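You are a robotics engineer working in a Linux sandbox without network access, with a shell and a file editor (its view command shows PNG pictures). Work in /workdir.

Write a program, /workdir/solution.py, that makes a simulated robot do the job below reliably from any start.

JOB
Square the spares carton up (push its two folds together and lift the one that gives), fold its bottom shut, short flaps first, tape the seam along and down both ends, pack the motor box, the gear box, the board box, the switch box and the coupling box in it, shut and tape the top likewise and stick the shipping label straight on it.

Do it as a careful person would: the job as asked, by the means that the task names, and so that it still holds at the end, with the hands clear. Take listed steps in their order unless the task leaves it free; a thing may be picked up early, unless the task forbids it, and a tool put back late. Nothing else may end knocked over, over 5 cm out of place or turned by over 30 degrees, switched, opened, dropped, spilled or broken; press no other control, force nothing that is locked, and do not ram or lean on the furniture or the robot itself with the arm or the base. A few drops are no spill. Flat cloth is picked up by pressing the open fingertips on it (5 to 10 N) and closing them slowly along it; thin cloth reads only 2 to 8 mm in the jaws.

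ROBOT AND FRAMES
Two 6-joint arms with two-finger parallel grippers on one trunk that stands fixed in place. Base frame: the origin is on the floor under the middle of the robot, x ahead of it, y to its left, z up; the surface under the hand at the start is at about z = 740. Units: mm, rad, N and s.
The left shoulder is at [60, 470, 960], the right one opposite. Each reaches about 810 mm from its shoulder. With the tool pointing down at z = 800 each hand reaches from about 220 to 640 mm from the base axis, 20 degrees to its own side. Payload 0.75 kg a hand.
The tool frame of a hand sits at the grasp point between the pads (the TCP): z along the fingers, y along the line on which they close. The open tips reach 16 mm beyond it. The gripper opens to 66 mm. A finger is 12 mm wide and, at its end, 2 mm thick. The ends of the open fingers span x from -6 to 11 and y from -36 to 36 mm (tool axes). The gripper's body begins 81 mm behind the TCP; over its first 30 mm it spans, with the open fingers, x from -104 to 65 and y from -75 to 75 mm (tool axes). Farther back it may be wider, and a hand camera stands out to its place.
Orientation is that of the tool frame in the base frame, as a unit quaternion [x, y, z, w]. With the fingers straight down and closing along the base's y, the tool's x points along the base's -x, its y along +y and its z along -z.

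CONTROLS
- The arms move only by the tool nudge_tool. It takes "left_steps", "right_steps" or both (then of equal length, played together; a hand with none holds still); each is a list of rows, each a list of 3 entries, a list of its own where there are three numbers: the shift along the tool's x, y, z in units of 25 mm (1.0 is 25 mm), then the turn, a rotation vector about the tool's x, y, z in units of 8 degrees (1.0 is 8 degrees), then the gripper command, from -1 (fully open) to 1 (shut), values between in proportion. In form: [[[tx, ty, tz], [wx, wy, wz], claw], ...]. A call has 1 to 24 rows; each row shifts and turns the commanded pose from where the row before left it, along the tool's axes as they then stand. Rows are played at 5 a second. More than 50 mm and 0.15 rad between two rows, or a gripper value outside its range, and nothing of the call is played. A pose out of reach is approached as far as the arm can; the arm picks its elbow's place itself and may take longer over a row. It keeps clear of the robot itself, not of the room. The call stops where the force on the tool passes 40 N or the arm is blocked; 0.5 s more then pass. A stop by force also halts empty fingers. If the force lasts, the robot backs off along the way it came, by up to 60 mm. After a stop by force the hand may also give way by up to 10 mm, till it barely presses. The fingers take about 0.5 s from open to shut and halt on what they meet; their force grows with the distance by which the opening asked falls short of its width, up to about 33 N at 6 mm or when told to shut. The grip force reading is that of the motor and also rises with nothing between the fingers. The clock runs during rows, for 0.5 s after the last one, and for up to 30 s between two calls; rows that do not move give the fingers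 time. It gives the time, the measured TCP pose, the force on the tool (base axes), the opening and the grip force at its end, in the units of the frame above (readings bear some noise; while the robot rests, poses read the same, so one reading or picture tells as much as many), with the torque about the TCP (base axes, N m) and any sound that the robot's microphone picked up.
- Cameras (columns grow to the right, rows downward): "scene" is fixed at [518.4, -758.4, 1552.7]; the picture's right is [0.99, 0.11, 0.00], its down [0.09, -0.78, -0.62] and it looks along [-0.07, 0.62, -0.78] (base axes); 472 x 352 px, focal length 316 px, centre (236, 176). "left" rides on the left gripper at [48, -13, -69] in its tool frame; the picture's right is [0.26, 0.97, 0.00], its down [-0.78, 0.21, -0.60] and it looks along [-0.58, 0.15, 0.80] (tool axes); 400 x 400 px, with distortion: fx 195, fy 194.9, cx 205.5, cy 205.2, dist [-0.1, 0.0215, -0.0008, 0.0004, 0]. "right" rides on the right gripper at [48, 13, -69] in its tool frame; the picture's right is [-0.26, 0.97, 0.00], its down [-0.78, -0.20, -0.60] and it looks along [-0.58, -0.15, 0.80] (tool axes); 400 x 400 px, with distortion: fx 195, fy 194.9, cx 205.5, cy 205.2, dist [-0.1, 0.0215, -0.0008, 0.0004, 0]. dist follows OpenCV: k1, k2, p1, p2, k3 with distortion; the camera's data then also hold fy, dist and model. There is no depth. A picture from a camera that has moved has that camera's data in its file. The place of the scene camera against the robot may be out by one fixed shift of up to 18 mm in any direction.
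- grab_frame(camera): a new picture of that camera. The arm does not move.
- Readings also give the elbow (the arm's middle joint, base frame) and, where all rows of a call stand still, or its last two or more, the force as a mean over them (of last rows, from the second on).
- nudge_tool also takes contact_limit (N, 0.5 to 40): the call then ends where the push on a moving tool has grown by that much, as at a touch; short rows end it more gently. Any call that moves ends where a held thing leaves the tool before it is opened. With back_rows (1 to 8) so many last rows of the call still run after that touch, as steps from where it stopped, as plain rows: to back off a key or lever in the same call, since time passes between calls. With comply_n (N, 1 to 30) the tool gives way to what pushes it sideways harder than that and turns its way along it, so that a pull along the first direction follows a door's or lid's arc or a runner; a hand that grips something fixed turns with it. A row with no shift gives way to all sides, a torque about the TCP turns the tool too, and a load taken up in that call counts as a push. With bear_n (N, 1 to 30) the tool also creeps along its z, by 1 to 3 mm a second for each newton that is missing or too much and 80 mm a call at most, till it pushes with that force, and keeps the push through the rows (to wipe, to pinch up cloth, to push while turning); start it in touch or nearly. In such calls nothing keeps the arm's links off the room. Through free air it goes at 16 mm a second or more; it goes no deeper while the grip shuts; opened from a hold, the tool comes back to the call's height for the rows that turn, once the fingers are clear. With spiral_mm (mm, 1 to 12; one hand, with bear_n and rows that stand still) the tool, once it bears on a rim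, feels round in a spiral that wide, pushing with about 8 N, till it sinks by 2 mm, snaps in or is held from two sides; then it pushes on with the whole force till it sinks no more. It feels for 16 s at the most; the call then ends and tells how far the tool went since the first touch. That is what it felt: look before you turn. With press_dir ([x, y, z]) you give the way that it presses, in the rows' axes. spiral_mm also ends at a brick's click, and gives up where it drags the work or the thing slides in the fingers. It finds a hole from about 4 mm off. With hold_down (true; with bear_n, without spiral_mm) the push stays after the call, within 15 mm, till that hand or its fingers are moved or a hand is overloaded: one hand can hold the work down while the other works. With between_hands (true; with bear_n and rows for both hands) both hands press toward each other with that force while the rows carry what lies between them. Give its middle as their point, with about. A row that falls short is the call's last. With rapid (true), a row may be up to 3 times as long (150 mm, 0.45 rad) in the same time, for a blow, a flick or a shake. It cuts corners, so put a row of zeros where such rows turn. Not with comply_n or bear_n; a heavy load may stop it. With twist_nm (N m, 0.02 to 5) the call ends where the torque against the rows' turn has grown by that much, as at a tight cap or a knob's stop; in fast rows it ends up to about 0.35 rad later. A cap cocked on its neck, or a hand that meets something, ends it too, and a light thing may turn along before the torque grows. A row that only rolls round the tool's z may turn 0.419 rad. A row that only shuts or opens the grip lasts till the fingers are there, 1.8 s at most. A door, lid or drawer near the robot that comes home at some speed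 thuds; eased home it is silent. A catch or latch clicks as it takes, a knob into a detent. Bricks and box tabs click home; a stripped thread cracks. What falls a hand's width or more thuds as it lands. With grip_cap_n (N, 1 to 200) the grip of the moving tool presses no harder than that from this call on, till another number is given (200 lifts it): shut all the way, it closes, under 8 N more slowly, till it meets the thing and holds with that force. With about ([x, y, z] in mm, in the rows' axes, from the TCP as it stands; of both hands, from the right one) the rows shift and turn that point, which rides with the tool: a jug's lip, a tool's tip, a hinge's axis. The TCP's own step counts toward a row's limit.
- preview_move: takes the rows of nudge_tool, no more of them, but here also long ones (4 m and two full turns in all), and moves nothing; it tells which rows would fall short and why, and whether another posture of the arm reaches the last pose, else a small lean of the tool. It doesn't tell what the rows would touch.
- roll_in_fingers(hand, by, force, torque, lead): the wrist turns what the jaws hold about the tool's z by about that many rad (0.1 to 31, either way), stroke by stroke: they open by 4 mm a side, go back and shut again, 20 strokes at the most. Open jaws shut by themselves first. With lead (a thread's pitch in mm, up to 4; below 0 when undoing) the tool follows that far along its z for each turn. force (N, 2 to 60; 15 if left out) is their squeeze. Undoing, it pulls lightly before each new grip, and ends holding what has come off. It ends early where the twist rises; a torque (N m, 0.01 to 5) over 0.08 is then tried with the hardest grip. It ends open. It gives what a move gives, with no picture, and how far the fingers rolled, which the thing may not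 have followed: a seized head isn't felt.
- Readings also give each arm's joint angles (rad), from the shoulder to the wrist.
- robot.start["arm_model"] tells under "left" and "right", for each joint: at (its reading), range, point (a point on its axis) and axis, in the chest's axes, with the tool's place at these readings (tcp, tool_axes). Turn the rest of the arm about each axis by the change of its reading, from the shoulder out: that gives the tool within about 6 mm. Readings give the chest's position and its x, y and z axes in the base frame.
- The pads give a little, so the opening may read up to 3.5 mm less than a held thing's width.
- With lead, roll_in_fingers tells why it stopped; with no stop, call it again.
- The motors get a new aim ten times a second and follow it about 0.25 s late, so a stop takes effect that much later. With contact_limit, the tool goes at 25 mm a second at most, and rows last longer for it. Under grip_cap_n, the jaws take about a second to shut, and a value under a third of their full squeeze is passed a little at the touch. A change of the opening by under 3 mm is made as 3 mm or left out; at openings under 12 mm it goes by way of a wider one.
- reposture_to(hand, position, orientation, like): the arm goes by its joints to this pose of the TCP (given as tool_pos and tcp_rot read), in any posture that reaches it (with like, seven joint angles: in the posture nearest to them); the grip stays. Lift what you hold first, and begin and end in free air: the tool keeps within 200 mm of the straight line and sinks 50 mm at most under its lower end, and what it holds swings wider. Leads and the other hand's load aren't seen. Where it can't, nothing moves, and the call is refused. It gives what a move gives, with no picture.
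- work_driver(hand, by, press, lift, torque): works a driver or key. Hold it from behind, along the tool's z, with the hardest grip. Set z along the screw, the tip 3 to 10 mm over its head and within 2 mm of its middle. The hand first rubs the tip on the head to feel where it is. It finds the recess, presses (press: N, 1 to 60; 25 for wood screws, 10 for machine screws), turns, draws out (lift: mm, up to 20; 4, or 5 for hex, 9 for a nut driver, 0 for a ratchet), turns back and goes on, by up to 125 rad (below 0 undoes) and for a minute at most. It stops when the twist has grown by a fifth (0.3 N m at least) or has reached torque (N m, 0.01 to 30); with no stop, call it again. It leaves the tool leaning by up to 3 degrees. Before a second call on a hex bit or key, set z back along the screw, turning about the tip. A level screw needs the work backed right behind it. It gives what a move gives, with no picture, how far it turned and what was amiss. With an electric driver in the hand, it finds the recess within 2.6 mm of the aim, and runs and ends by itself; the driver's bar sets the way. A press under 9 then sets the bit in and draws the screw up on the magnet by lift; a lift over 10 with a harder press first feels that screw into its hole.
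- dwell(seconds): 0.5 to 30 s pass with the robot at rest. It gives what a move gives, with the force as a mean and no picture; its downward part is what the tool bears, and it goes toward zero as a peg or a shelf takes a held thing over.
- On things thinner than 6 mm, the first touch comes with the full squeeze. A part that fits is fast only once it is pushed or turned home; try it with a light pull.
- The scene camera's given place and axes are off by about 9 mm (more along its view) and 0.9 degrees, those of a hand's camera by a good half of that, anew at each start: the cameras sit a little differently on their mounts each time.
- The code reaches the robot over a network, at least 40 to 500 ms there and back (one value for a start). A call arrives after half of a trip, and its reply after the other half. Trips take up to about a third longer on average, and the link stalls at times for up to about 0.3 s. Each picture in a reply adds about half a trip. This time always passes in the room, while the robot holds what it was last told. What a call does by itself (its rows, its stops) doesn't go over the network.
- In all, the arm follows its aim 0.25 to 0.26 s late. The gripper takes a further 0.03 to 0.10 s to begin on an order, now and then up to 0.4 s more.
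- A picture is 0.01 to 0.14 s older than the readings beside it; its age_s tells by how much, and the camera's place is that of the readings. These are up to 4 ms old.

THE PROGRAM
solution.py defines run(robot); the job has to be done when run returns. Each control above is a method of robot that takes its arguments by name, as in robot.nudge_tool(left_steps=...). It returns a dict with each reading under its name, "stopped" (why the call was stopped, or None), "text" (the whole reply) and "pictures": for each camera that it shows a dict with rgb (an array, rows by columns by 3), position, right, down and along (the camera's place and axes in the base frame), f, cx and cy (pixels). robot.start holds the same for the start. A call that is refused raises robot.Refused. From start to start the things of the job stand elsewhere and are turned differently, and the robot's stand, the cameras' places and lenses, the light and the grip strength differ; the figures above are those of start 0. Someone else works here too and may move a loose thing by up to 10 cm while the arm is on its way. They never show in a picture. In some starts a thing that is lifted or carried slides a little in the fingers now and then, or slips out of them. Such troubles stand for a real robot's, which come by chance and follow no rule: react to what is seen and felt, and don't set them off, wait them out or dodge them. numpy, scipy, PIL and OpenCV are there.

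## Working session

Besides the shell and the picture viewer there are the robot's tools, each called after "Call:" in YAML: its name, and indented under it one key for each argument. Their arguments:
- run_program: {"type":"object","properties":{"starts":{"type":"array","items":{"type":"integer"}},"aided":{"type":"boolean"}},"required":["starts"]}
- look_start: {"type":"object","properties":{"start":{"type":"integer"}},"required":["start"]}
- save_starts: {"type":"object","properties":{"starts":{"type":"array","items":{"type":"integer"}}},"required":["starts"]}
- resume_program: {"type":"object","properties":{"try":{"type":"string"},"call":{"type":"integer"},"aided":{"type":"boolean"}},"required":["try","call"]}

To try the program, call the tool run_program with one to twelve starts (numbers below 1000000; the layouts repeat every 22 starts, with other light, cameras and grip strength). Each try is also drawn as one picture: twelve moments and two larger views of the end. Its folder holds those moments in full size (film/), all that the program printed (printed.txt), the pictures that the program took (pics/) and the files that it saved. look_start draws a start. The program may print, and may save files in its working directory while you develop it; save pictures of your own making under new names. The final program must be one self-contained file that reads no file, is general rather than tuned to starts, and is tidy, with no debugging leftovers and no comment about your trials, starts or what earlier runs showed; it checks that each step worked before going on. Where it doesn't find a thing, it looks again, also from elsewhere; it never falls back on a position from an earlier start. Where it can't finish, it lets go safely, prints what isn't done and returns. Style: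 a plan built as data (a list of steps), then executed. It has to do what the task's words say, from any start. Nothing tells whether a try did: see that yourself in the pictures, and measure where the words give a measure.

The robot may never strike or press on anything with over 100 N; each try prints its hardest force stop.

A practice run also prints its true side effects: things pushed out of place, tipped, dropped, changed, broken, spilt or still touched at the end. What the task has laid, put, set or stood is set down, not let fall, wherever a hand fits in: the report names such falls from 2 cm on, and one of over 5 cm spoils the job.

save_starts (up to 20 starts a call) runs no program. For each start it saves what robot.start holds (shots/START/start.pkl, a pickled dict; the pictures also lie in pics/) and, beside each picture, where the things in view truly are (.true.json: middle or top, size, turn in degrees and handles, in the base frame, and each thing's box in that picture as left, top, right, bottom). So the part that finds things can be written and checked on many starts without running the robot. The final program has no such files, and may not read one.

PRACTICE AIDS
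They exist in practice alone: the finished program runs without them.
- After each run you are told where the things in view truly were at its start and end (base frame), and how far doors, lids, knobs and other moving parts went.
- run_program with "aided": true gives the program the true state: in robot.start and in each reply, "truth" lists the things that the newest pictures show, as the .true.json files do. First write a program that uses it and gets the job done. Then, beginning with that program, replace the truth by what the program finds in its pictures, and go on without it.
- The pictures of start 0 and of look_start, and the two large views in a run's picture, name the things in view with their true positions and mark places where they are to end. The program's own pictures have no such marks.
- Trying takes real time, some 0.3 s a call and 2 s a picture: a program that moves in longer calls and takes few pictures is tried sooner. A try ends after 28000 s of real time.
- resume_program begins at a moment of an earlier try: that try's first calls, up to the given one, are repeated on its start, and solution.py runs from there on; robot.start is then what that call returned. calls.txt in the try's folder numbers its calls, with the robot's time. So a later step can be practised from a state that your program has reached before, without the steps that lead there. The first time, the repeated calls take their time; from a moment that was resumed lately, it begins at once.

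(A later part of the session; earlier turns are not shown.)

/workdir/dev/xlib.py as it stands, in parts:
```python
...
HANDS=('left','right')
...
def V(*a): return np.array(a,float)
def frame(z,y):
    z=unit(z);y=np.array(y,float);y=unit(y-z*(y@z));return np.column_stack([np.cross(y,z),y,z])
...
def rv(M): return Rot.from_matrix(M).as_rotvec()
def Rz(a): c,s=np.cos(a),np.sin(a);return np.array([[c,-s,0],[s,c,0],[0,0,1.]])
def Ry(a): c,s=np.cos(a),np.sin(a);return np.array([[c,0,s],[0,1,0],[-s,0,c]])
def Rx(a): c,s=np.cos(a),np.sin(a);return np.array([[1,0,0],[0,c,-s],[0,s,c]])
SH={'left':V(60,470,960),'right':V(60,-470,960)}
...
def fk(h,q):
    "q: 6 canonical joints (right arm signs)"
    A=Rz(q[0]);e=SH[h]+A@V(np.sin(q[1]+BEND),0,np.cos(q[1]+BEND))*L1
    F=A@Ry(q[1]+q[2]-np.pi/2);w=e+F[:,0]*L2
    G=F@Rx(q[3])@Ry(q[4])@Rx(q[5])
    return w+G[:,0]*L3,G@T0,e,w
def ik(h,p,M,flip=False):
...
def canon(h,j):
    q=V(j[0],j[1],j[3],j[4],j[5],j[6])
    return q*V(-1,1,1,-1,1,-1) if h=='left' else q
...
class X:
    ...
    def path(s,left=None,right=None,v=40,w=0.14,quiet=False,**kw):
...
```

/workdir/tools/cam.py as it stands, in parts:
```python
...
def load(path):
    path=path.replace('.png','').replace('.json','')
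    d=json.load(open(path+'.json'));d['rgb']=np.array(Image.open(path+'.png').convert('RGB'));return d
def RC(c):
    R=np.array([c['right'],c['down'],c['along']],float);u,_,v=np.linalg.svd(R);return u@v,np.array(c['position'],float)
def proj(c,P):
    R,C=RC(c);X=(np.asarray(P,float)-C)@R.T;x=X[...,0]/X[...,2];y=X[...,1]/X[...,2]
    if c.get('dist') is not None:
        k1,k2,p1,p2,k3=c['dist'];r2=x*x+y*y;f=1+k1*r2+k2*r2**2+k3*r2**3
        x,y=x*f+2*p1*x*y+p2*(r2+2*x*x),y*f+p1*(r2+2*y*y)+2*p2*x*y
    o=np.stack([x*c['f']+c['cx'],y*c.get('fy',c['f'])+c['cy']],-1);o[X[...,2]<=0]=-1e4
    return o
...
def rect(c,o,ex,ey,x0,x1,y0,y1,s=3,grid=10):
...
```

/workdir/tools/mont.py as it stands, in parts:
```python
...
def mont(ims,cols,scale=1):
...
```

```bash
cd /workdir; pip list 2>/dev/null | head -40; which gcc cc g++; cat > tools/plot.py <<'E'
import numpy as np,cv2
def plot(series,xl=None,yl=None,w=300,h=220,title='',line=False):
    im=np.full((h,w,3),255,np.uint8)
    X=np.concatenate([np.asarray(s[0],float) for s in series]);Y=np.concatenate([np.asarray(s[1],float) for s in series])
    xl=xl or (X.min(),X.max()+1e-9);yl=yl or (Y.min(),Y.max()+1e-9)
    P=lambda x,y:(int(10+(x-xl[0])/(xl[1]-xl[0])*(w-20)),int(h-10-(y-yl[0])/(yl[1]-yl[0])*(h-20)))
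    cv2.line(im,P(xl[0],0),P(xl[1],0),(180,180,180));cv2.line(im,P(0,yl[0]),P(0,yl[1]),(180,180,180))
    for s,c in zip(series,[(0,0,200),(200,0,0),(0,150,0),(200,150,0),(150,0,150),(0,150,150)]*5):
        pts=[P(x,y) for x,y in zip(*s)]
        for p in pts: cv2.circle(im,p,2,c,-1)
        if line: cv2.polylines(im,[np.array(pts)],False,c)
    cv2.putText(im,f'{title} x[{xl[0]:.3g},{xl[1]:.3g}] y[{yl[0]:.3g},{yl[1]:.3g}]',(3,12),0,.38,(0,0,0));cv2.rectangle(im,(0,0),(w-1,h-1),(0,0,0));return im
E
cat > tools/jerr.py <<'E'
import sys;sys.path[:0]=['dev','tools']
import builtins,json
from xlib import *
from plot import plot;from mont import *
print=builtins.print
S=[[] for j in range(6)]
for run in sys.argv[1:]:
  D=json.load(open(f'runs/{run}/data.json'))
  for h in HANDS:
    prev=None;E=[];DQ=[]
    for d in D:
        if h not in d['path']:continue
        p,q=d['path'][h][-1];qm=canon(h,d['read'][h+'_joint angles'])
        qc=min((ik(h,V(*p),Rot.from_quat(q).as_matrix(),f)[0] for f in(0,1)),key=lambda a:np.abs(a-qm).sum())
        if prev is not None: E.append(qm-qc);DQ.append(qm-prev)
        prev=qm
    E=np.array(E);DQ=np.array(DQ)
    for j in range(6): S[j].append((np.clip(DQ[:,j],-.1,.1),E[:,j]))
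Image.fromarray(mont([plot(S[j],yl=(-.04,.04),w=400,h=300,title=f'j{j}') for j in range(6)],3)).save('v/a.png')
E
python3 tools/jerr.py 011_start1 011_start23 2>&1 | tail -3
```

```text
which: no gcc in (/usr/local/sbin:/usr/local/bin:/usr/sbin:/usr/bin:/sbin:/bin)
which: no cc in (/usr/local/sbin:/usr/local/bin:/usr/sbin:/usr/bin:/sbin:/bin)
which: no g++ in (/usr/local/sbin:/usr/local/bin:/usr/sbin:/usr/bin:/sbin:/bin)
```

View /workdir/v/a.png

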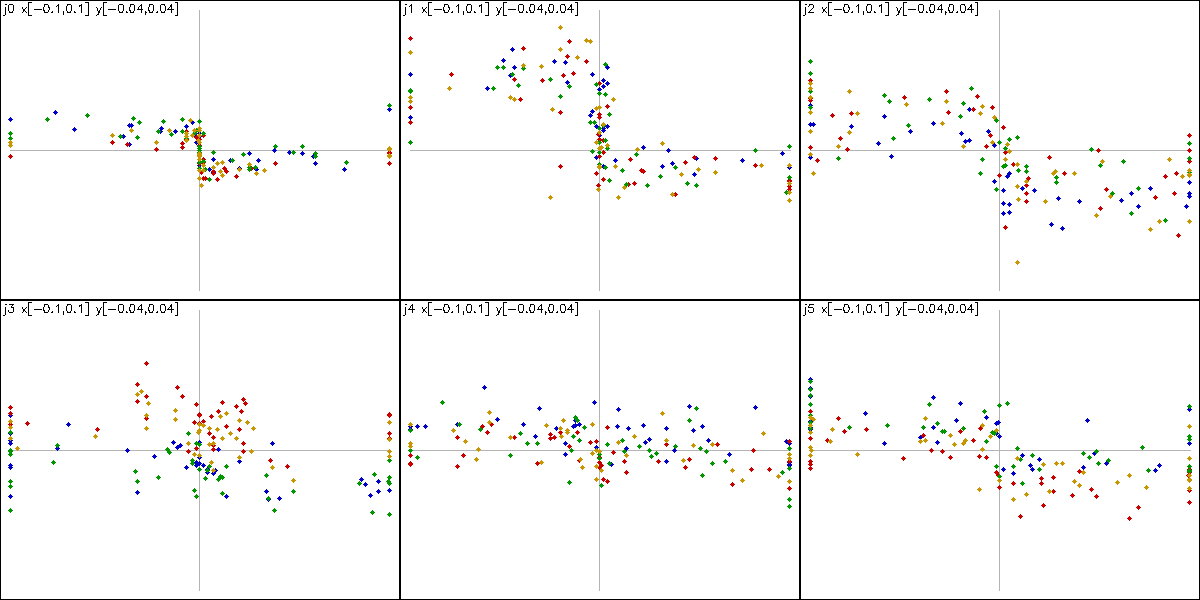

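```bash
cd /workdir; cat >> dev/xlib.py <<'E'
def jac(h,q):
    p,M,e,w=fk(h,q);A=Rz(q[0]);F=A@Ry(q[1]+q[2]-np.pi/2);G=F@Rx(q[3])
    ax=[V(0,0,1),A[:,1],A[:,1],F[:,0],G[:,1],M[:,2]];pt=[SH[h],SH[h],e,w,w,w]
    return np.array([np.r_[np.cross(a,p-o)/1000,a] for a,o in zip(ax,pt)]).T
E
cat > tools/jerr2.py <<'E'
import sys;sys.path[:0]=['dev','tools']
import builtins,json
from xlib import *
from plot import plot;from mont import *
print=builtins.print
S=[[] for j in range(6)];S2=[[] for j in range(6)]
for run in sys.argv[1:]:
  D=json.load(open(f'runs/{run}/data.json'))
  for h in HANDS:
    E=[];T=[];DQ=[];prev=None
    for d in D:
        if h not in d['path']:continue
        p,q=d['path'][h][-1];qm=canon(h,d['read'][h+'_joint angles'])
        qc=min((ik(h,V(*p),Rot.from_quat(q).as_matrix(),f)[0] for f in(0,1)),key=lambda a:np.abs(a-qm).sum())
        pm=V(*d['read'][h+'_tool_pos']);Mm=Rot.from_quat(d['read'][h+'_tcp_rot']).as_matrix()
        q2=min((ik(h,pm,Mm,f)[0] for f in(0,1)),key=lambda a:np.abs(a-qm).sum())
        E.append(q2-qc);T.append(jac(h,qm).T@np.r_[d['read'][h+'_contact_force'],d['read'][h+'_torque']]);DQ.append(qm-prev if prev is not None else qm*0);prev=qm
    E=np.array(E);T=np.array(T);DQ=np.array(DQ)
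    for j in range(6): S[j].append((T[:,j],E[:,j]));S2[j].append((np.clip(DQ[:,j],-.05,.05),T[:,j]))
Image.fromarray(mont([plot(S[j],yl=(-.04,.04),w=400,h=260,title=f'j{j} err vs tau') for j in range(6)]+[plot(S2[j],w=400,h=260,title=f'j{j} tau vs dq') for j in range(6)],3)).save('v/a.png')
E
python3 tools/jerr2.py 011_start1 011_start23 2>&1 | tail -3
```

```text
(no output)
```

View /workdir/v/a.png

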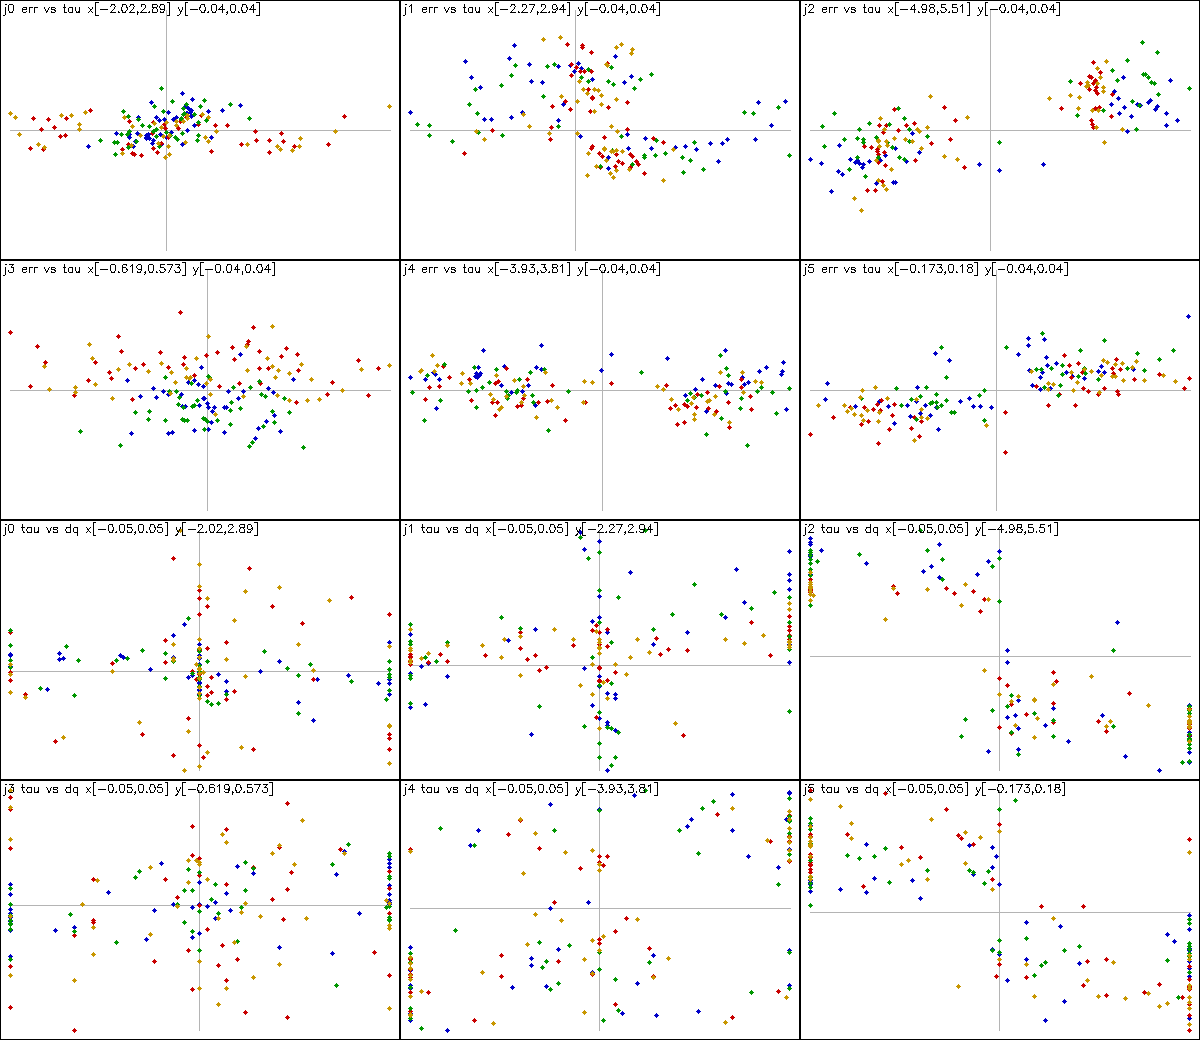

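```bash
cd /workdir; cat > tools/jfit.py <<'E'
import sys;sys.path[:0]=['dev','tools']
import builtins,json,pickle
from xlib import *
from plot import plot;from mont import *
from scipy.optimize import least_squares
print=builtins.print
np.set_printoptions(precision=4)
def grav(h,q,m=(1.,1.,1.)):
    p,M,e,w=fk(h,q);A=Rz(q[0]);F=A@Ry(q[1]+q[2]-np.pi/2);G=F@Rx(q[3])
    ax=[V(0,0,1),A[:,1],A[:,1],F[:,0],G[:,1],M[:,2]];pt=[SH[h],SH[h],e,w,w,w]
    t=np.zeros(6)
    for c,mass,n in(((SH[h]+e)/2+.2*(e-SH[h]),.8,2),((e+w)/2,.75,3),(w+M[:,2]*75,.85,6)):
        for j in range(n): t[j]+=np.cross(c-pt[j],V(0,0,-9.81*mass))@ax[j]/1000
    return t
S=[[] for j in range(6)]
for run in sys.argv[1:]:
  D=json.load(open(f'runs/{run}/data.json'));st=pickle.load(open(f"shots/{run.split('start')[1]}/start.pkl",'rb'))
  for h in HANDS:
    p0=V(*st[h+'_tool_pos']);M0=Rot.from_quat(st[h+'_tcp_rot']).as_matrix();q0=canon(h,st[h+'_joint angles'])
    DD=[d for d in D if h in d['path']]
    QM=np.array([ik(h,V(*d['read'][h+'_tool_pos']),Rot.from_quat(d['read'][h+'_tcp_rot']).as_matrix(),d['read'][h+'_joint angles'][5]<0)[0] for d in DD])
    GR=np.array([grav(h,q) for q in QM])
    def res(a,out=False):
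        dR=Rot.from_rotvec(a[3:6]).as_matrix();q=q0.copy();R=[];Z=[]
        for d,qm,g in zip(DD,QM,GR):
            band=a[6:12]+a[12]*np.abs(g)*V(0,1,0,0,0,0)+a[13]*np.abs(g)*V(0,0,1,0,0,0);sag=np.r_[0,a[14:18],0]*g
            for p,r in d['path'][h][-6:]:
                qc=ik(h,p0+a[:3]*1000+dR@(V(*p)-p0),dR@Rot.from_quat(r).as_matrix(),qm[4]<0)[0]
                q=np.clip(q,qc+sag-band,qc+sag+band)
            R.append(qm-q);Z.append(qm-qc);q=qm.copy()
        return (np.array(R),np.array(Z)) if out else np.r_[np.ravel(R),a[:6]*.05]
    a=np.r_[np.zeros(6),np.ones(6)*.005,0.001,0.001,np.zeros(4)]
    o=least_squares(res,a,loss='soft_l1',f_scale=.002,max_nfev=12);a=o.x;R,Z=res(a,1)
    print(run,h,'dp',a[:3]*1000,'dR',a[3:6],'nominal',rv(frame([0,0,-1],[0,1,0])@M0.T));print('   band',a[6:12],a[12:14],'sag',a[14:18],'rms',R.std(0))
    for j in range(6): S[j].append((GR[:,j] if j in(1,2,3,4) else np.arange(len(Z)),Z[:,j]))
Image.fromarray(mont([plot(S[j],yl=(-.04,.04),w=400,h=260,title=f'j{j} err vs grav') for j in range(6)],3)).save('v/a.png')
E
time python3 tools/jfit.py 011_start1 011_start23 2>&1 | tail -13
```

```text
011_start1 left dp [ 0.7771 -0.6727  8.4272] dR [-0.0196 -0.0114  0.0012] nominal [-0.02  -0.014  0.004]
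   band [0.0049 0.0104 0.0133 0.0055 0.0016 0.0065] [ 0.0005 -0.0009] sag [ 0.0028  0.0016 -0.001   0.0142] rms [0.0015 0.0025 0.0036 0.0036 0.0045 0.0046]
011_start1 right dp [-0.1275 -0.0709  5.1611] dR [ 0.0155 -0.005  -0.0011] nominal [ 0.018 -0.012 -0.006]
   band [ 0.0045  0.0039 -0.0127  0.0038  0.0035  0.0066] [0.0014 0.0068] sag [ 0.0019  0.0013  0.0001 -0.0011] rms [0.0021 0.0032 0.005  0.0026 0.0037 0.0031]
011_start23 left dp [-0.6313  1.6475  9.2097] dR [-0.0212 -0.0123  0.0011] nominal [-0.02  -0.01   0.004]
   band [0.0047 0.0047 0.0303 0.0047 0.0023 0.0059] [ 0.0011 -0.0054] sag [ 0.0029  0.003  -0.0154  0.0017] rms [0.0019 0.0028 0.0061 0.0033 0.0057 0.0039]
011_start23 right dp [0.8914 1.21   7.193 ] dR [ 0.0157 -0.0131 -0.0014] nominal [ 0.016 -0.014 -0.006]
   band [0.0047 0.0034 0.0038 0.003  0.0026 0.006 ] [0.0017 0.002 ] sag [0.002  0.0029 0.0098 0.0011] rms [0.002  0.0026 0.005  0.0025 0.0036 0.0036]
real	0m4.123s
user	0m4.213s
sys	0m0.061s
```

View /workdir/v/a.png

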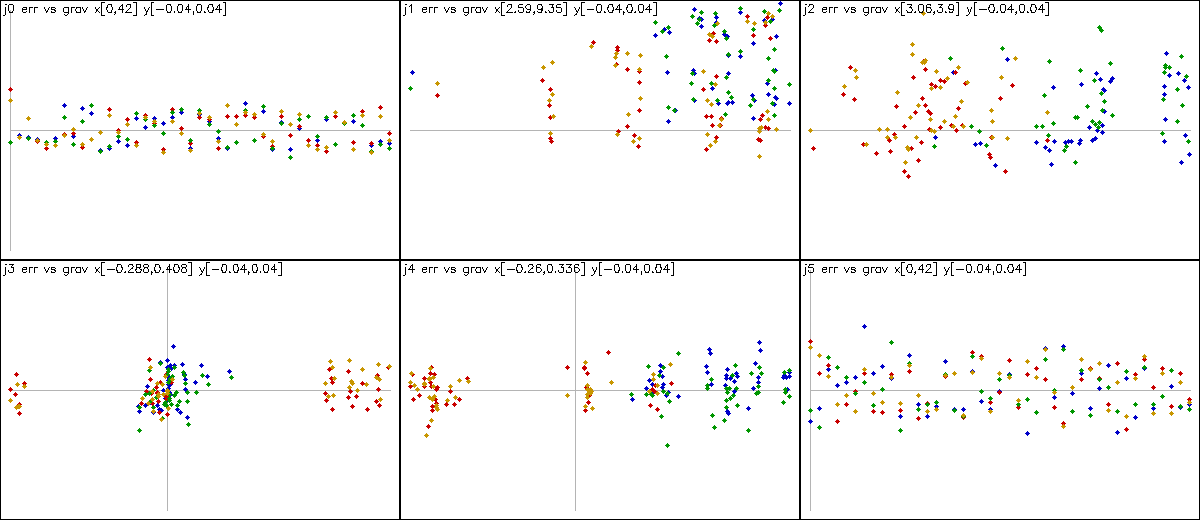

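```bash
cd /workdir
python3 - <<'E'
import sys;sys.path.insert(0,'tools')
from cam import *;from mont import mont
ims=[]
for f in('011_start1/c00a','011_start1/c02a','011_start1/c04a','011_start1/c08a','011_start23/c02a','011_start23/c08a'):
    im=rect(load('runs/'+f),[490,-125,753],[0,-1,0],[1,0,0],-160,330,-170,170,1.3)
    cv2.rectangle(im,(int(40*1.3),int(32*1.3)),(int(450*1.3),int(308*1.3)),(255,0,255),1)
    ims.append(im)
Image.fromarray(mont(ims,3)).save('v/a.png')
E
```

```text
(no output)
```

View /workdir/v/a.png

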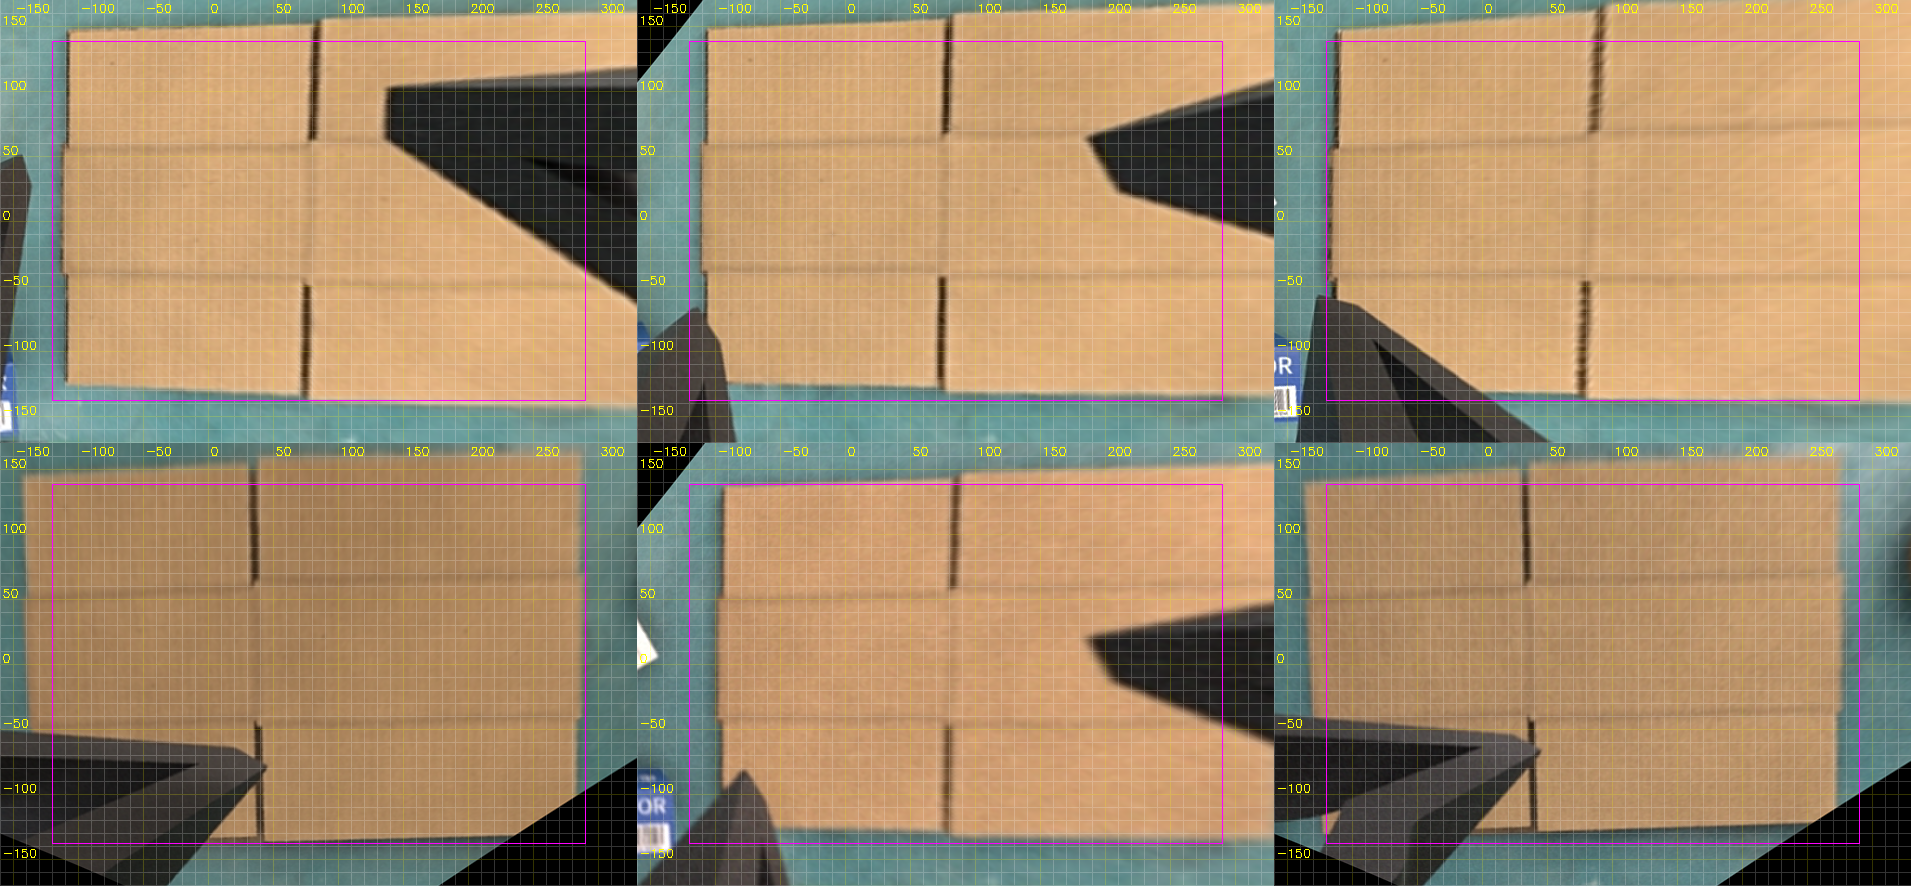

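```bash
cd /workdir; cat > tools/pnp.py <<'E'
import sys;sys.path[:0]=['dev','tools']
import builtins,json,pickle,glob
from xlib import *
from cam import *;from mont import mont
from scipy.optimize import least_squares
from scipy.ndimage import map_coordinates,gaussian_filter1d
print=builtins.print
def segs(c0,yaw,eye):
    u=V(np.cos(yaw),np.sin(yaw),0);v=V(-u[1],u[0],0);P=lambda a,b,z:c0+u*a+v*b+V(0,0,z)
    e=eye-c0;eu,ev=e@u,e@v;S=[]
    for s in(1,-1):
        if ev*s>140:
            S+=[(P(-110,s*137,0),P(110,s*137,0),v*s,0),(P(130,s*133,1.5),P(280,s*133,6.5),v*s,0)]
        else: S+=[(P(-60,s*133,9.3),P(40,s*133,12.7),v*s,0),(P(60,s*137,13.5),P(280,s*137,13.5),v*s,0)]
        if eu<290: S.append((P(287,s*60,13.5),P(287,s*128,13.5),u,0))
        if eu>-120: S.append((P(-117,s*60,7.5),P(-117,s*128,7.5),-u,0))
        else: S.append((P(-117,s*60,0),P(-117,s*128,0),-u,0))
        S.append((P(50,s*58,13),P(50,s*125,13),u,1))
    return S
def moved(c,a):
    R,C=RC(c);R2=R@Rot.from_rotvec(a[3:]).as_matrix().T;d=dict(c);d['right'],d['down'],d['along']=R2;d['position']=C+a[:3];return d
def fit(c,c0,yaw):
    im=c['rgb'].astype(float);L=im.sum(2);f=(im[...,0]-im[...,2])/(L+30);f=im[...,0]-im[...,2]
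    a=np.zeros(6);S=segs(c0,yaw,V(*c['position']))
    P=np.concatenate([np.linspace(s[0],s[1],int(np.linalg.norm(s[1]-s[0])/6)) for s in S]);N=np.concatenate([[s[2]]*int(np.linalg.norm(s[1]-s[0])/6) for s in S]);K=np.concatenate([[s[3]]*int(np.linalg.norm(s[1]-s[0])/6) for s in S]);T=np.cross(N,[0,0,1.])
    for rng in(28,14,7,4,4):
        d=moved(c,a);uv=proj(d,P);t=proj(d,P+T)-uv;n=np.c_[-t[:,1],t[:,0]];n/=np.linalg.norm(n,axis=1,keepdims=True)+1e-9;n*=np.sign(((proj(d,P+N)-uv)*n).sum(1))[:,None]
        s=np.arange(-rng-4,rng+4.01,.25);X=uv[:,None]+s[None,:,None]*n[:,None]-.5
        F=map_coordinates(f,[X[...,1],X[...,0]],order=1,cval=np.nan);B=map_coordinates(L,[X[...,1],X[...,0]],order=1,cval=np.nan)
        g=np.where(K[:,None]==0,-gaussian_filter1d(F,3,order=1),gaussian_filter1d(F,5,order=2)*5);g[:,:16]=0;g[:,-16:]=0;g=np.nan_to_num(g)
        i=g.argmax(1).clip(16,len(s)-17);r=np.arange(len(i))
        ok=(g[r,i]>1)&(F[r,i-16]>25)&np.where(K==0,(F[r,i+16]<-12)&(B[r,i+16]>150),F[r,i+16]>25)
        Q=uv+n*s[i][:,None]
        o=least_squares(lambda a:np.r_[((proj(moved(c,a),P[ok])-Q[ok])*n[ok]).sum(1),a[:3]/30,a[3:]/.2],a,loss='cauchy',f_scale=rng/8,x_scale=[10]*3+[.03]*3);a=o.x
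    e=o.fun[:-6];return a,ok.sum(),np.median(np.abs(e)),P[ok],Q[ok],n[ok]
if __name__=='__main__':
    out=[];ims=[];np.set_printoptions(precision=1)
    for f in sorted(glob.glob('runs/011_start*/c??[ab].json')):
        c=load(f);a,n,e,P,Q,N=fit(c,V(490,-125,740),-np.pi/2);h='right' if int(f[-8:-6])<7 else 'left'
        q=canon(h,c['read'][h+'_joint angles']);A=Rz(q[0])
        if f[-6]=='a':print(f[5:-5],h[0],n,f'{e:.2f}','dp',A.T@a[:3],'dr',np.degrees(A.T@a[3:]),'q',q)
        out.append((f,h,{k:v for k,v in c.items() if k!='rgb'},a,P,Q,N))
    pickle.dump(out,open('v/pnp.pkl','wb'))
E
python3 tools/pnp.py
```

```text
011_start1/c00a r 159 0.04 dp [ -3.    0.2 -10.3] dr [ 1.7  1.8 -0.3] q [-0.1 -0.3  1.9  0.   1.5 -0.1]
011_start1/c01a r 89 0.01 dp [ 1.8 -0.   1.7] dr [ 2.6  1.9 -0.1] q [-0.1 -0.3  1.9  0.   1.5 -0.1]
011_start1/c02a r 156 0.02 dp [-0.7  0.2 -6.9] dr [ 1.9  2.  -0.4] q [-0.1 -0.3  1.9  0.   1.5 -0.1]
011_start1/c03a r 109 0.03 dp [11.1  0.1 -2.6] dr [ 2.1  2.2 -0.6] q [-0.1 -0.3  1.9  0.   1.5 -0.1]
011_start1/c04a r 149 0.01 dp [ 4.2 -2.4 -3.8] dr [ 2.   2.4 -0.6] q [-0.1 -0.3  1.9  0.   1.5 -0.1]
011_start1/c05a r 107 0.02 dp [14.6  4.6 -0.4] dr [ 2.4  2.2 -0.5] q [-0.1 -0.3  1.9  0.   1.5 -0.1]
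011_start1/c06a r 116 0.01 dp [13.8  4.1 -1.2] dr [ 2.3  2.2 -0.5] q [-0.1 -0.3  1.9  0.   1.5 -0.1]
011_start1/c07a l 115 0.02 dp [ 5.   6.4 -2.7] dr [1.3 2.2 0.3] q [-0.1 -0.4  2.  -0.2  1.4  0.3]
011_start1/c08a l 127 0.03 dp [10.1 -6.4 -8.1] dr [-0.9  1.8 -1.4] q [-0.1 -0.4  2.  -0.2  1.4  0.3]
011_start1/c09a l 131 0.04 dp [11.  -2.1 -7.8] dr [-0.5  2.2 -0.4] q [-0.1 -0.4  2.  -0.2  1.4  0.3]
011_start1/c10a l 121 0.02 dp [11.8 -6.6 -7. ] dr [-0.9  1.8 -1.6] q [-0.1 -0.4  2.  -0.2  1.4  0.3]
011_start1/c11a l 130 0.03 dp [ 7.6  3.2 -8.1] dr [ 0.1  2.4 -0.3] q [-0.1 -0.4  2.  -0.2  1.4  0.3]
011_start1/c12a l 137 0.02 dp [10.7 -6.  -6.8] dr [-0.7  2.2 -1.3] q [-0.1 -0.4  2.  -0.2  1.4  0.3]
011_start1/c13a l 121 0.21 dp [ 6.   2.9 -8. ] dr [ 0.1  2.5 -0.3] q [-0.1 -0.4  2.  -0.2  1.4  0.3]
011_start23/c00a r 159 0.24 dp [ 4.1 15.1  3.6] dr [ 1.8  2.2 -0.2] q [-0.1 -0.3  1.9  0.   1.5 -0.1]
011_start23/c01a r 84 0.01 dp [-1.6 16.4  1.4] dr [ 1.6  2.  -0.7] q [-0.1 -0.3  1.9  0.   1.5 -0.1]
011_start23/c02a r 164 0.05 dp [ 6.2 17.2  4.3] dr [ 1.8  2.4 -0.5] q [-0.1 -0.3  1.9  0.   1.5 -0.1]
011_start23/c03a r 118 0.16 dp [ 0.1 13.5 10.2] dr [ 1.5  2.6 -0.8] q [-0.1 -0.3  1.9  0.   1.5 -0.1]
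011_start23/c04a r 137 0.04 dp [-0.6 18.3  4. ] dr [ 1.5  2.4 -0.8] q [-0.1 -0.3  1.9  0.   1.5 -0.1]
011_start23/c05a r 96 0.03 dp [-5.5  6.9  9. ] dr [ 2.   1.7 -0.3] q [-0.1 -0.3  1.9  0.   1.5 -0.1]
011_start23/c06a r 105 0.03 dp [-4.8  7.  10. ] dr [ 1.8  1.8 -0.3] q [-0.1 -0.3  1.9  0.   1.5 -0.1]
011_start23/c07a l 121 0.02 dp [ 4.1 -4.   7.7] dr [1.6 2.6 0.3] q [-0.1 -0.4  2.  -0.2  1.4  0.3]
011_start23/c08a l 143 0.24 dp [ 7.8 -6.   5.4] dr [-0.8  2.7 -1.7] q [-0.1 -0.4  2.  -0.2  1.4  0.3]
011_start23/c09a l 139 0.24 dp [6.  1.8 4.6] dr [-0.6  2.6 -1.2] q [-0.1 -0.4  2.  -0.2  1.4  0.3]
011_start23/c10a l 129 0.02 dp [ 2.1 -7.2  3.5] dr [-0.7  1.9 -1.9] q [-0.1 -0.4  2.  -0.2  1.4  0.3]
011_start23/c11a l 145 0.02 dp [ 1.1 -4.6  3.2] dr [ 0.4  2.9 -0.3] q [-0.1 -0.4  2.  -0.2  1.4  0.3]
011_start23/c12a l 150 0.02 dp [ 3.2 -4.7  5.6] dr [-0.5  2.3 -1.7] q [-0.1 -0.4  2.  -0.2  1.4  0.3]
011_start23/c13a l 135 0.04 dp [ 1.8 -4.1  4.7] dr [ 0.2  3.  -0.7] q [-0.1 -0.4  2.  -0.2  1.4  0.3]
```

```bash
cd /workdir; sed -i "s/h='right' if int(f\[-8:-6\])<7 else 'left'/h='left' if int(f[-8:-6])<7 else 'right'/; s/Q=uv+n\*s\[i\]\[:,None\]/den=g[r,i-1]-2*g[r,i]+g[r,i+1];Q=uv+n*(s[i]+.25*np.clip((g[r,i-1]-g[r,i+1])\/2\/np.minimum(den,-1e-9),-.5,.5))[:,None]/; s/if f\[-6\]=='a':print/if 0:print/" tools/pnp.py; python3 tools/pnp.py
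cat >> dev/xlib.py <<'E'
def grav(h,q):
    p,M,e,w=fk(h,q);A=Rz(q[0]);F=A@Ry(q[1]+q[2]-np.pi/2);G=F@Rx(q[3])
    ax=[V(0,0,1),A[:,1],A[:,1],F[:,0],G[:,1],M[:,2]];pt=[SH[h],SH[h],e,w,w,w]
    t=np.zeros(6)
    for c,mass,n in(((SH[h]+e)/2+.2*(e-SH[h]),.8,2),((e+w)/2,.75,3),(w+M[:,2]*75,.85,6)):
        for j in range(n): t[j]+=np.cross(c-pt[j],V(0,0,-9.81*mass))@ax[j]/1000
    return t
E
cat > tools/kfit.py <<'E'
import sys;sys.path[:0]=['dev','tools']
from pnp import *
np.set_printoptions(precision=1)
D=pickle.load(open('v/pnp.pkl','rb'))
for f,h,c,a,P,Q,N in D:
    q=canon(h,c['read'][h+'_joint angles']);p,M,_,_=fk(h,q);J=jac(h,q)
    dp=a[:3]+np.cross(a[3:],p-V(*c['position']));dq=np.linalg.solve(J,np.r_[dp/1000,a[3:]])
    e=((proj(moved(c,a),P)-Q)*N).sum(1)
    if f[-6]=='a' or '1/c0' in f:print(f[9:-5],h[0],f'{np.median(abs(e)):.2f}','dTCP',Rz(q[0]).T@dp,'dr',np.degrees(Rz(q[0]).T@a[3:]),'dq',np.degrees(dq),'g',grav(h,q)[1:5],'q',q)
E
python3 tools/kfit.py
```

```text
start1/c00a l 0.12 dTCP [ -5.6  -1.5 -11.7] dr [ 0.3  2.4 -0.3] dq [-0.2  0.7  0.1  0.3  1.6  0. ] g [9.1 3.9 0.  0.3] q [-0.8  0.7  1.  -0.   0.8  2.1]
start1/c00b l 0.12 dTCP [ -5.9  -1.4 -11.7] dr [ 0.3  2.4 -0.3] dq [-0.2  0.6  0.3  0.2  1.5  0.1] g [9.2 3.9 0.  0.3] q [-0.8  0.8  1.  -0.   0.8  2.1]
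start1/c01a l 0.09 dTCP [-1.5  0.8 -2.1] dr [ 0.6  3.2 -0. ] dq [-0.1  1.1 -2.5  0.5  4.6 -0. ] g [ 7.2  3.4 -0.   0.3] q [-0.9  0.4  1.7  0.1  0.6  0.3]
start1/c01b l 0.09 dTCP [ 0.6  2.1 -2.7] dr [ 0.5  3.1 -0.2] dq [ 0.1  1.5 -2.9 -0.   4.5  0.8] g [ 7.2  3.5 -0.   0.3] q [-0.9  0.4  1.6  0.1  0.6  0.3]
start1/c02a l 0.11 dTCP [-3.9 -0.3 -8.4] dr [ 0.2  2.8 -0.4] dq [-0.   1.4 -1.6  0.1  3.   0.3] g [8.7 3.8 0.  0.2] q [-0.8  0.7  0.9 -0.1  1.2  1.8]
start1/c02b l 0.11 dTCP [-4.  -0.3 -8.4] dr [ 0.1  2.7 -0.4] dq [-0.   1.4 -1.6  0.   2.9  0.3] g [8.7 3.8 0.  0.2] q [-0.8  0.7  0.9 -0.1  1.2  1.8]
start1/c03a l 0.10 dTCP [ 5.2  7.2 -5.9] dr [ 0.1  3.1 -0.6] dq [ 0.8  4.4 -7.4 -0.2  6.1  1.4] g [9.  3.7 0.  0.1] q [-0.8  0.8  1.  -0.   1.2  0.2]
start1/c03b l 0.07 dTCP [ 5.2  7.4 -6.2] dr [ 0.1  3.1 -0.7] dq [ 0.8  4.4 -7.4 -0.2  6.1  1.5] g [9.  3.7 0.  0.1] q [-0.9  0.8  1.  -0.   1.2  0.2]
start1/c04a l 0.08 dTCP [ 1.9  0.3 -7.1] dr [ 0.1  3.1 -0.6] dq [ 0.1  2.5 -3.7 -0.2  4.3  0.7] g [8.  3.7 0.  0.3] q [-0.8  0.5  1.4 -0.   0.8  1.1]
start1/c04b l 0.11 dTCP [ 1.9  0.3 -6.8] dr [-0.1  3.2 -0.6] dq [ 0.2  2.5 -3.8 -0.3  4.5  0.7] g [8.1 3.7 0.  0.3] q [-0.8  0.5  1.4 -0.   0.8  1.1]
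start1/c05a l 0.07 dTCP [ 3.1 13.4 -3.5] dr [-0.2  3.3 -0.5] dq [ 1.7  2.5 -4.4 -1.5  5.   3.3] g [ 7.8  3.6 -0.   0.2] q [-1.   0.5  1.4  0.1  0.9 -0.7]
start1/c05b l 0.08 dTCP [ 2.9 13.4 -4.1] dr [-0.2  3.1 -0.5] dq [ 1.8  2.4 -4.  -1.6  4.5  3.3] g [ 7.7  3.6 -0.   0.2] q [-1.   0.5  1.4  0.1  0.9 -0.7]
start1/c06a l 0.07 dTCP [ 3.1 12.6 -4. ] dr [-0.1  3.2 -0.5] dq [ 1.5  3.3 -5.4 -0.6  5.3  2.2] g [8.3 3.7 0.  0.1] q [-0.9  0.6  1.1 -0.   1.2 -0.6]
start1/c06b l 0.07 dTCP [ 3.  12.5 -3.8] dr [-0.2  3.2 -0.6] dq [ 1.5  3.2 -5.3 -0.7  5.3  2.2] g [8.3 3.7 0.  0.1] q [-0.9  0.6  1.1 -0.   1.2 -0.6]
start1/c07a r 0.07 dTCP [ 4.4  7.1 -2.4] dr [1.8 1.8 0.3] dq [ 0.2  2.4 -3.   1.6  2.4  0.4] g [ 7.9  3.2 -0.3 -0.2] q [ 0.2  0.6  1.4  0.5  1.5 -0.5]
start1/c07b r 0.08 dTCP [ 4.6  7.1 -2.6] dr [1.8 1.8 0.3] dq [ 0.2  2.5 -3.1  1.6  2.5  0.4] g [ 8.   3.2 -0.3 -0.2] q [ 0.2  0.6  1.3  0.5  1.5 -0.5]
start1/c08a r 0.09 dTCP [ -4.9 -11.   -9.9] dr [ 1.4  1.6 -1.4] dq [-1.8  0.9  0.2  1.1  0.  -0.9] g [ 8.   3.3  0.3 -0.2] q [ 1.   0.6  1.2 -0.6  1.7  0. ]
start1/c08b r 0.08 dTCP [ -5.  -11.4  -9.7] dr [ 1.3  1.6 -1.4] dq [-1.8  0.9  0.2  1.  -0.  -0.9] g [ 8.   3.3  0.3 -0.2] q [ 1.   0.6  1.2 -0.6  1.7  0. ]
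start1/c09a r 0.09 dTCP [ 3.8 -8.  -9.6] dr [ 1.1  1.9 -0.4] dq [-1.5  2.5 -2.   1.2  1.4 -1.6] g [6.7 3.4 0.  0. ] q [0.6 0.3 1.6 0.  1.2 0.7]
start1/c09b r 0.09 dTCP [ 3.8 -8.2 -9.7] dr [ 1.1  1.9 -0.4] dq [-1.6  2.5 -1.9  1.3  1.4 -1.6] g [ 6.7  3.4 -0.   0. ] q [0.6 0.3 1.6 0.  1.2 0.7]
start1/c10a r 0.08 dTCP [ -5.9 -12.3  -9.4] dr [ 1.4  1.4 -1.6] dq [-1.8  0.7  0.3  1.1  0.  -0.7] g [ 8.8  3.3  0.4 -0.2] q [ 1.1  0.8  1.  -0.7  1.8  0. ]
start1/c11a r 0.08 dTCP [  6.1  -0.6 -10.3] dr [ 1.5  2.  -0.3] dq [-0.9  3.  -1.9  1.9  1.  -1.4] g [ 5.1  3.3 -0.   0.1] q [ 0.5  0.1  2.   0.1  0.9 -0.2]
start1/c12a r 0.08 dTCP [ -3.2 -10.8  -8.9] dr [ 1.5  1.7 -1.3] dq [-1.7  1.4 -1.   1.1  0.7 -1.3] g [ 8.8  3.3  0.3 -0.2] q [ 0.9  0.8  0.9 -0.5  1.8  0.1]
start1/c13a r 0.13 dTCP [ 4.2  0.5 -9.8] dr [ 1.5  2.  -0.3] dq [-0.6  2.6 -1.8  1.6  1.3 -0.7] g [ 6.3  3.5 -0.   0. ] q [ 0.5  0.3  1.6  0.   1.2 -0.3]
start23/c00a l 0.19 dTCP [-9.4 14.4  2.5] dr [ 0.1  2.9 -0.2] dq [ 1.6 -0.6 -0.4 -1.2  3.9  2.3] g [9.1 3.9 0.  0.3] q [-0.8  0.7  1.  -0.   0.8  2.1]
start23/c01a l 0.09 dTCP [-14.4   9.5  -2. ] dr [-0.2  2.5 -0.7] dq [ 1.5 -1.3  1.8 -2.3  1.8  3.9] g [ 7.2  3.4 -0.   0.3] q [-0.9  0.4  1.7  0.1  0.6  0.3]
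start23/c02a l 0.12 dTCP [-10.1  16.8   3. ] dr [-0.2  3.  -0.5] dq [ 1.9 -0.2 -1.  -1.1  4.3  2.3] g [8.7 3.8 0.  0.2] q [-0.8  0.7  0.9 -0.1  1.2  1.8]
start23/c03a l 0.14 dTCP [-12.    8.4   6.9] dr [-0.7  3.  -0.8] dq [ 1.2 -0.8 -0.2 -1.1  4.   2.1] g [9.  3.7 0.  0.1] q [-0.8  0.8  1.  -0.   1.2  0.2]
start23/c04a l 0.11 dTCP [-14.6  12.9   1.2] dr [-0.3  2.8 -0.8] dq [ 1.7 -1.4  1.4 -1.7  2.9  3.2] g [8.  3.7 0.  0.3] q [-0.8  0.5  1.4 -0.   0.8  1.1]
start23/c05a l 0.10 dTCP [-11.   -0.2   6.5] dr [-0.1  2.7 -0.3] dq [ 0.  -1.1 -0.1 -0.5  3.8  0.8] g [ 7.8  3.6 -0.   0.2] q [-1.   0.5  1.4  0.1  0.9 -0.7]
start23/c06a l 0.10 dTCP [-11.    0.6   7.8] dr [-0.2  2.5 -0.4] dq [ 0.2 -0.9 -0.4 -0.3  3.8  0.6] g [8.2 3.7 0.  0.1] q [-0.9  0.6  1.2 -0.   1.2 -0.6]
start23/c07a r 0.10 dTCP [ 0.1 -2.   8.2] dr [2.3 2.1 0.3] dq [-1.   1.  -2.4  1.6  4.  -0.2] g [ 7.9  3.2 -0.3 -0.2] q [ 0.2  0.6  1.4  0.5  1.5 -0.5]
start23/c08a r 0.16 dTCP [-6.  -8.   2.7] dr [ 2.2  1.8 -1.7] dq [-1.8  0.2 -1.3  1.8  2.1 -2.1] g [ 7.9  3.3  0.3 -0.2] q [ 1.   0.6  1.2 -0.6  1.7  0. ]
start23/c09a r 0.22 dTCP [ 1.9 -1.9  2.4] dr [ 1.3  2.3 -1.2] dq [-0.8  1.6 -3.   1.4  3.7 -0.2] g [6.7 3.4 0.  0. ] q [ 0.6  0.3  1.6 -0.   1.2  0.7]
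start23/c10a r 0.11 dTCP [-9.4 -3.4  1.2] dr [ 1.6  1.2 -1.9] dq [-1.  -0.8  0.9  1.6  1.3 -0.3] g [ 8.8  3.3  0.4 -0.2] q [ 1.1  0.8  0.9 -0.7  1.8  0. ]
start23/c11a r 0.09 dTCP [-3.9 -2.7  0.8] dr [ 2.   2.1 -0.3] dq [-1.5  0.4 -0.9  2.6  2.7 -2.3] g [ 5.1  3.3 -0.   0.1] q [ 0.5  0.1  2.   0.1  0.9 -0.2]
start23/c12a r 0.09 dTCP [-6.  -3.5  3.3] dr [ 1.8  1.6 -1.7] dq [-1.1  0.1 -1.   1.6  2.3 -1. ] g [ 8.8  3.3  0.3 -0.2] q [ 1.   0.8  0.9 -0.5  1.8  0.1]
start23/c13a r 0.10 dTCP [-3.6 -2.8  2.5] dr [ 1.8  2.4 -0.6] dq [-1.2  0.7 -1.6  1.9  3.3 -1.1] g [ 6.3  3.5 -0.   0. ] q [ 0.5  0.3  1.6  0.   1.3 -0.3]
```

```bash
cd /workdir; cat > tools/kfit.py <<'E'
import sys;sys.path[:0]=['dev','tools']
from pnp import *
np.set_printoptions(precision=2)
D=pickle.load(open('v/pnp.pkl','rb'))
keys=sorted({(f.split('/')[1],h) for f,h,*_ in D});R=[]
for f,h,c,a,P,Q,N in D:
    q=canon(h,c['read'][h+'_joint angles']);p,M,_,_=fk(h,q);J=jac(h,q);C=V(*c['position'])
    # information matrix of this picture
    e0=lambda a:((proj(moved(c,a),P)-Q)*N).sum(1)
    Jp=np.array([(e0(a+d)-e0(a))/d.max() for d in np.diag([.1]*3+[1e-4]*3)]).T
    cov=np.linalg.inv(Jp.T@Jp/.6**2)+np.diag([.4]*3+[.001]*3)**2;W=np.linalg.cholesky(np.linalg.inv(cov)).T
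    Jc=J.copy();Jc[:3]=J[:3]*1000+np.cross(J[3:].T,C-p).T
    Jm=np.block([[M,np.zeros((3,3))],[np.zeros((3,3)),M]])
    R.append((keys.index((f.split('/')[1],h)),Jc,Jm,grav(h,q),a,W,f))
def solve(mode):
    n=len(keys)*12+8;A=[];b=[]
    for k,Jc,Jm,g,a,W,f in R:
        X=np.zeros((6,n));X[:,k*12:k*12+6]=Jc;X[:,k*12+6:k*12+12]=Jm
        if mode>0: X[:,-8:-4]=Jc[:,1:5]*g[1:5]
        if mode>1: X[:,-4:-2]=Jc[:,3:5]*np.tanh(g[3:5]/.03)
        A.append(W@X);b.append(W@a)
    pr=np.r_[np.tile([.02]*6+[4]*3+[.007]*3,len(keys)),.005,.005,.05,.05,.02,.02,.01,.01]
    x=np.linalg.lstsq(np.vstack(A+[np.diag(1/pr)]),np.r_[np.concatenate(b),np.zeros(n)],rcond=None)[0]
    r=np.array([np.linalg.solve(w[5],bb-AA@x) for AA,bb,w in zip(A,b,R)])
    print('mode',mode,'chi',np.std(np.concatenate(b)-np.vstack(A)@x).round(2),'rms',r.std(0)*[1,1,1,57,57,57],'shared deg',np.degrees(x[-8:]))
    for k,key in enumerate(keys): print('  ',key,np.degrees(x[k*12:k*12+6]),x[k*12+6:k*12+9],np.degrees(x[k*12+9:k*12+12]))
for m in range(3):solve(m)
E
python3 tools/kfit.py
```

```text
mode 0 chi 2.16 rms [1.98 1.79 1.29 0.23 0.24 0.23] shared deg [-0. -0. -0. -0. -0. -0. -0. -0.]
   ('011_start1', 'left') [ 0.73  1.43 -1.16 -0.38  2.39  1.18] [-9.33  1.8  -2.05] [0.06 0.32 0.17]
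   ('011_start1', 'right') [-0.84 -0.38  0.01  1.15  2.13 -0.68] [-10.24   0.16  12.84] [-0.21 -0.1  -0.16]
   ('011_start23', 'left') [ 0.76  0.9  -1.01 -0.26  2.66  1.07] [  7.    -2.27 -11.62] [ 0.33 -0.17  0.15]
   ('011_start23', 'right') [-0.96 -0.15 -0.31  1.1   2.28 -0.53] [-2.04  0.73  0.22] [-0.62 -0.05 -0.17]
mode 1 chi 2.0 rms [1.9  1.62 1.31 0.26 0.22 0.22] shared deg [-0.09 -0.24 -0.55  0.12 -0.   -0.   -0.   -0.  ]
   ('011_start1', 'left') [ 0.71  2.44 -0.5  -0.31  2.32  1.13] [-9.14  1.87 -3.79] [0.09 0.25 0.16]
   ('011_start1', 'right') [-0.98  0.53  0.58  1.2   2.07 -0.82] [-9.15  1.09 11.7 ] [-0.2  -0.1  -0.18]
   ('011_start23', 'left') [ 0.73  1.9  -0.36 -0.18  2.61  1.01] [  7.19  -2.27 -13.2 ] [ 0.36 -0.24  0.14]
   ('011_start23', 'right') [-1.08  0.77  0.23  1.16  2.25 -0.68] [-0.96  1.6  -0.85] [-0.61 -0.05 -0.17]
mode 2 chi 1.96 rms [1.88 1.59 1.33 0.24 0.23 0.22] shared deg [-0.09 -0.47 -0.75 -1.65  0.05  0.34 -0.   -0.  ]
   ('011_start1', 'left') [ 0.72  2.84  0.21 -0.29  2.21  1.12] [-9.29  1.93 -6.38] [0.16 0.16 0.17]
   ('011_start1', 'right') [-0.99  0.59  1.31  1.19  2.02 -0.83] [-9.05  1.34 11.78] [-0.22 -0.11 -0.18]
   ('011_start23', 'left') [ 0.74  2.3   0.33 -0.16  2.53  1.02] [  7.08  -2.19 -15.64] [ 0.43 -0.33  0.14]
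   ('011_start23', 'right') [-1.1   0.83  0.97  1.15  2.2  -0.69] [-0.86  1.83 -0.78] [-0.63 -0.07 -0.17]
```

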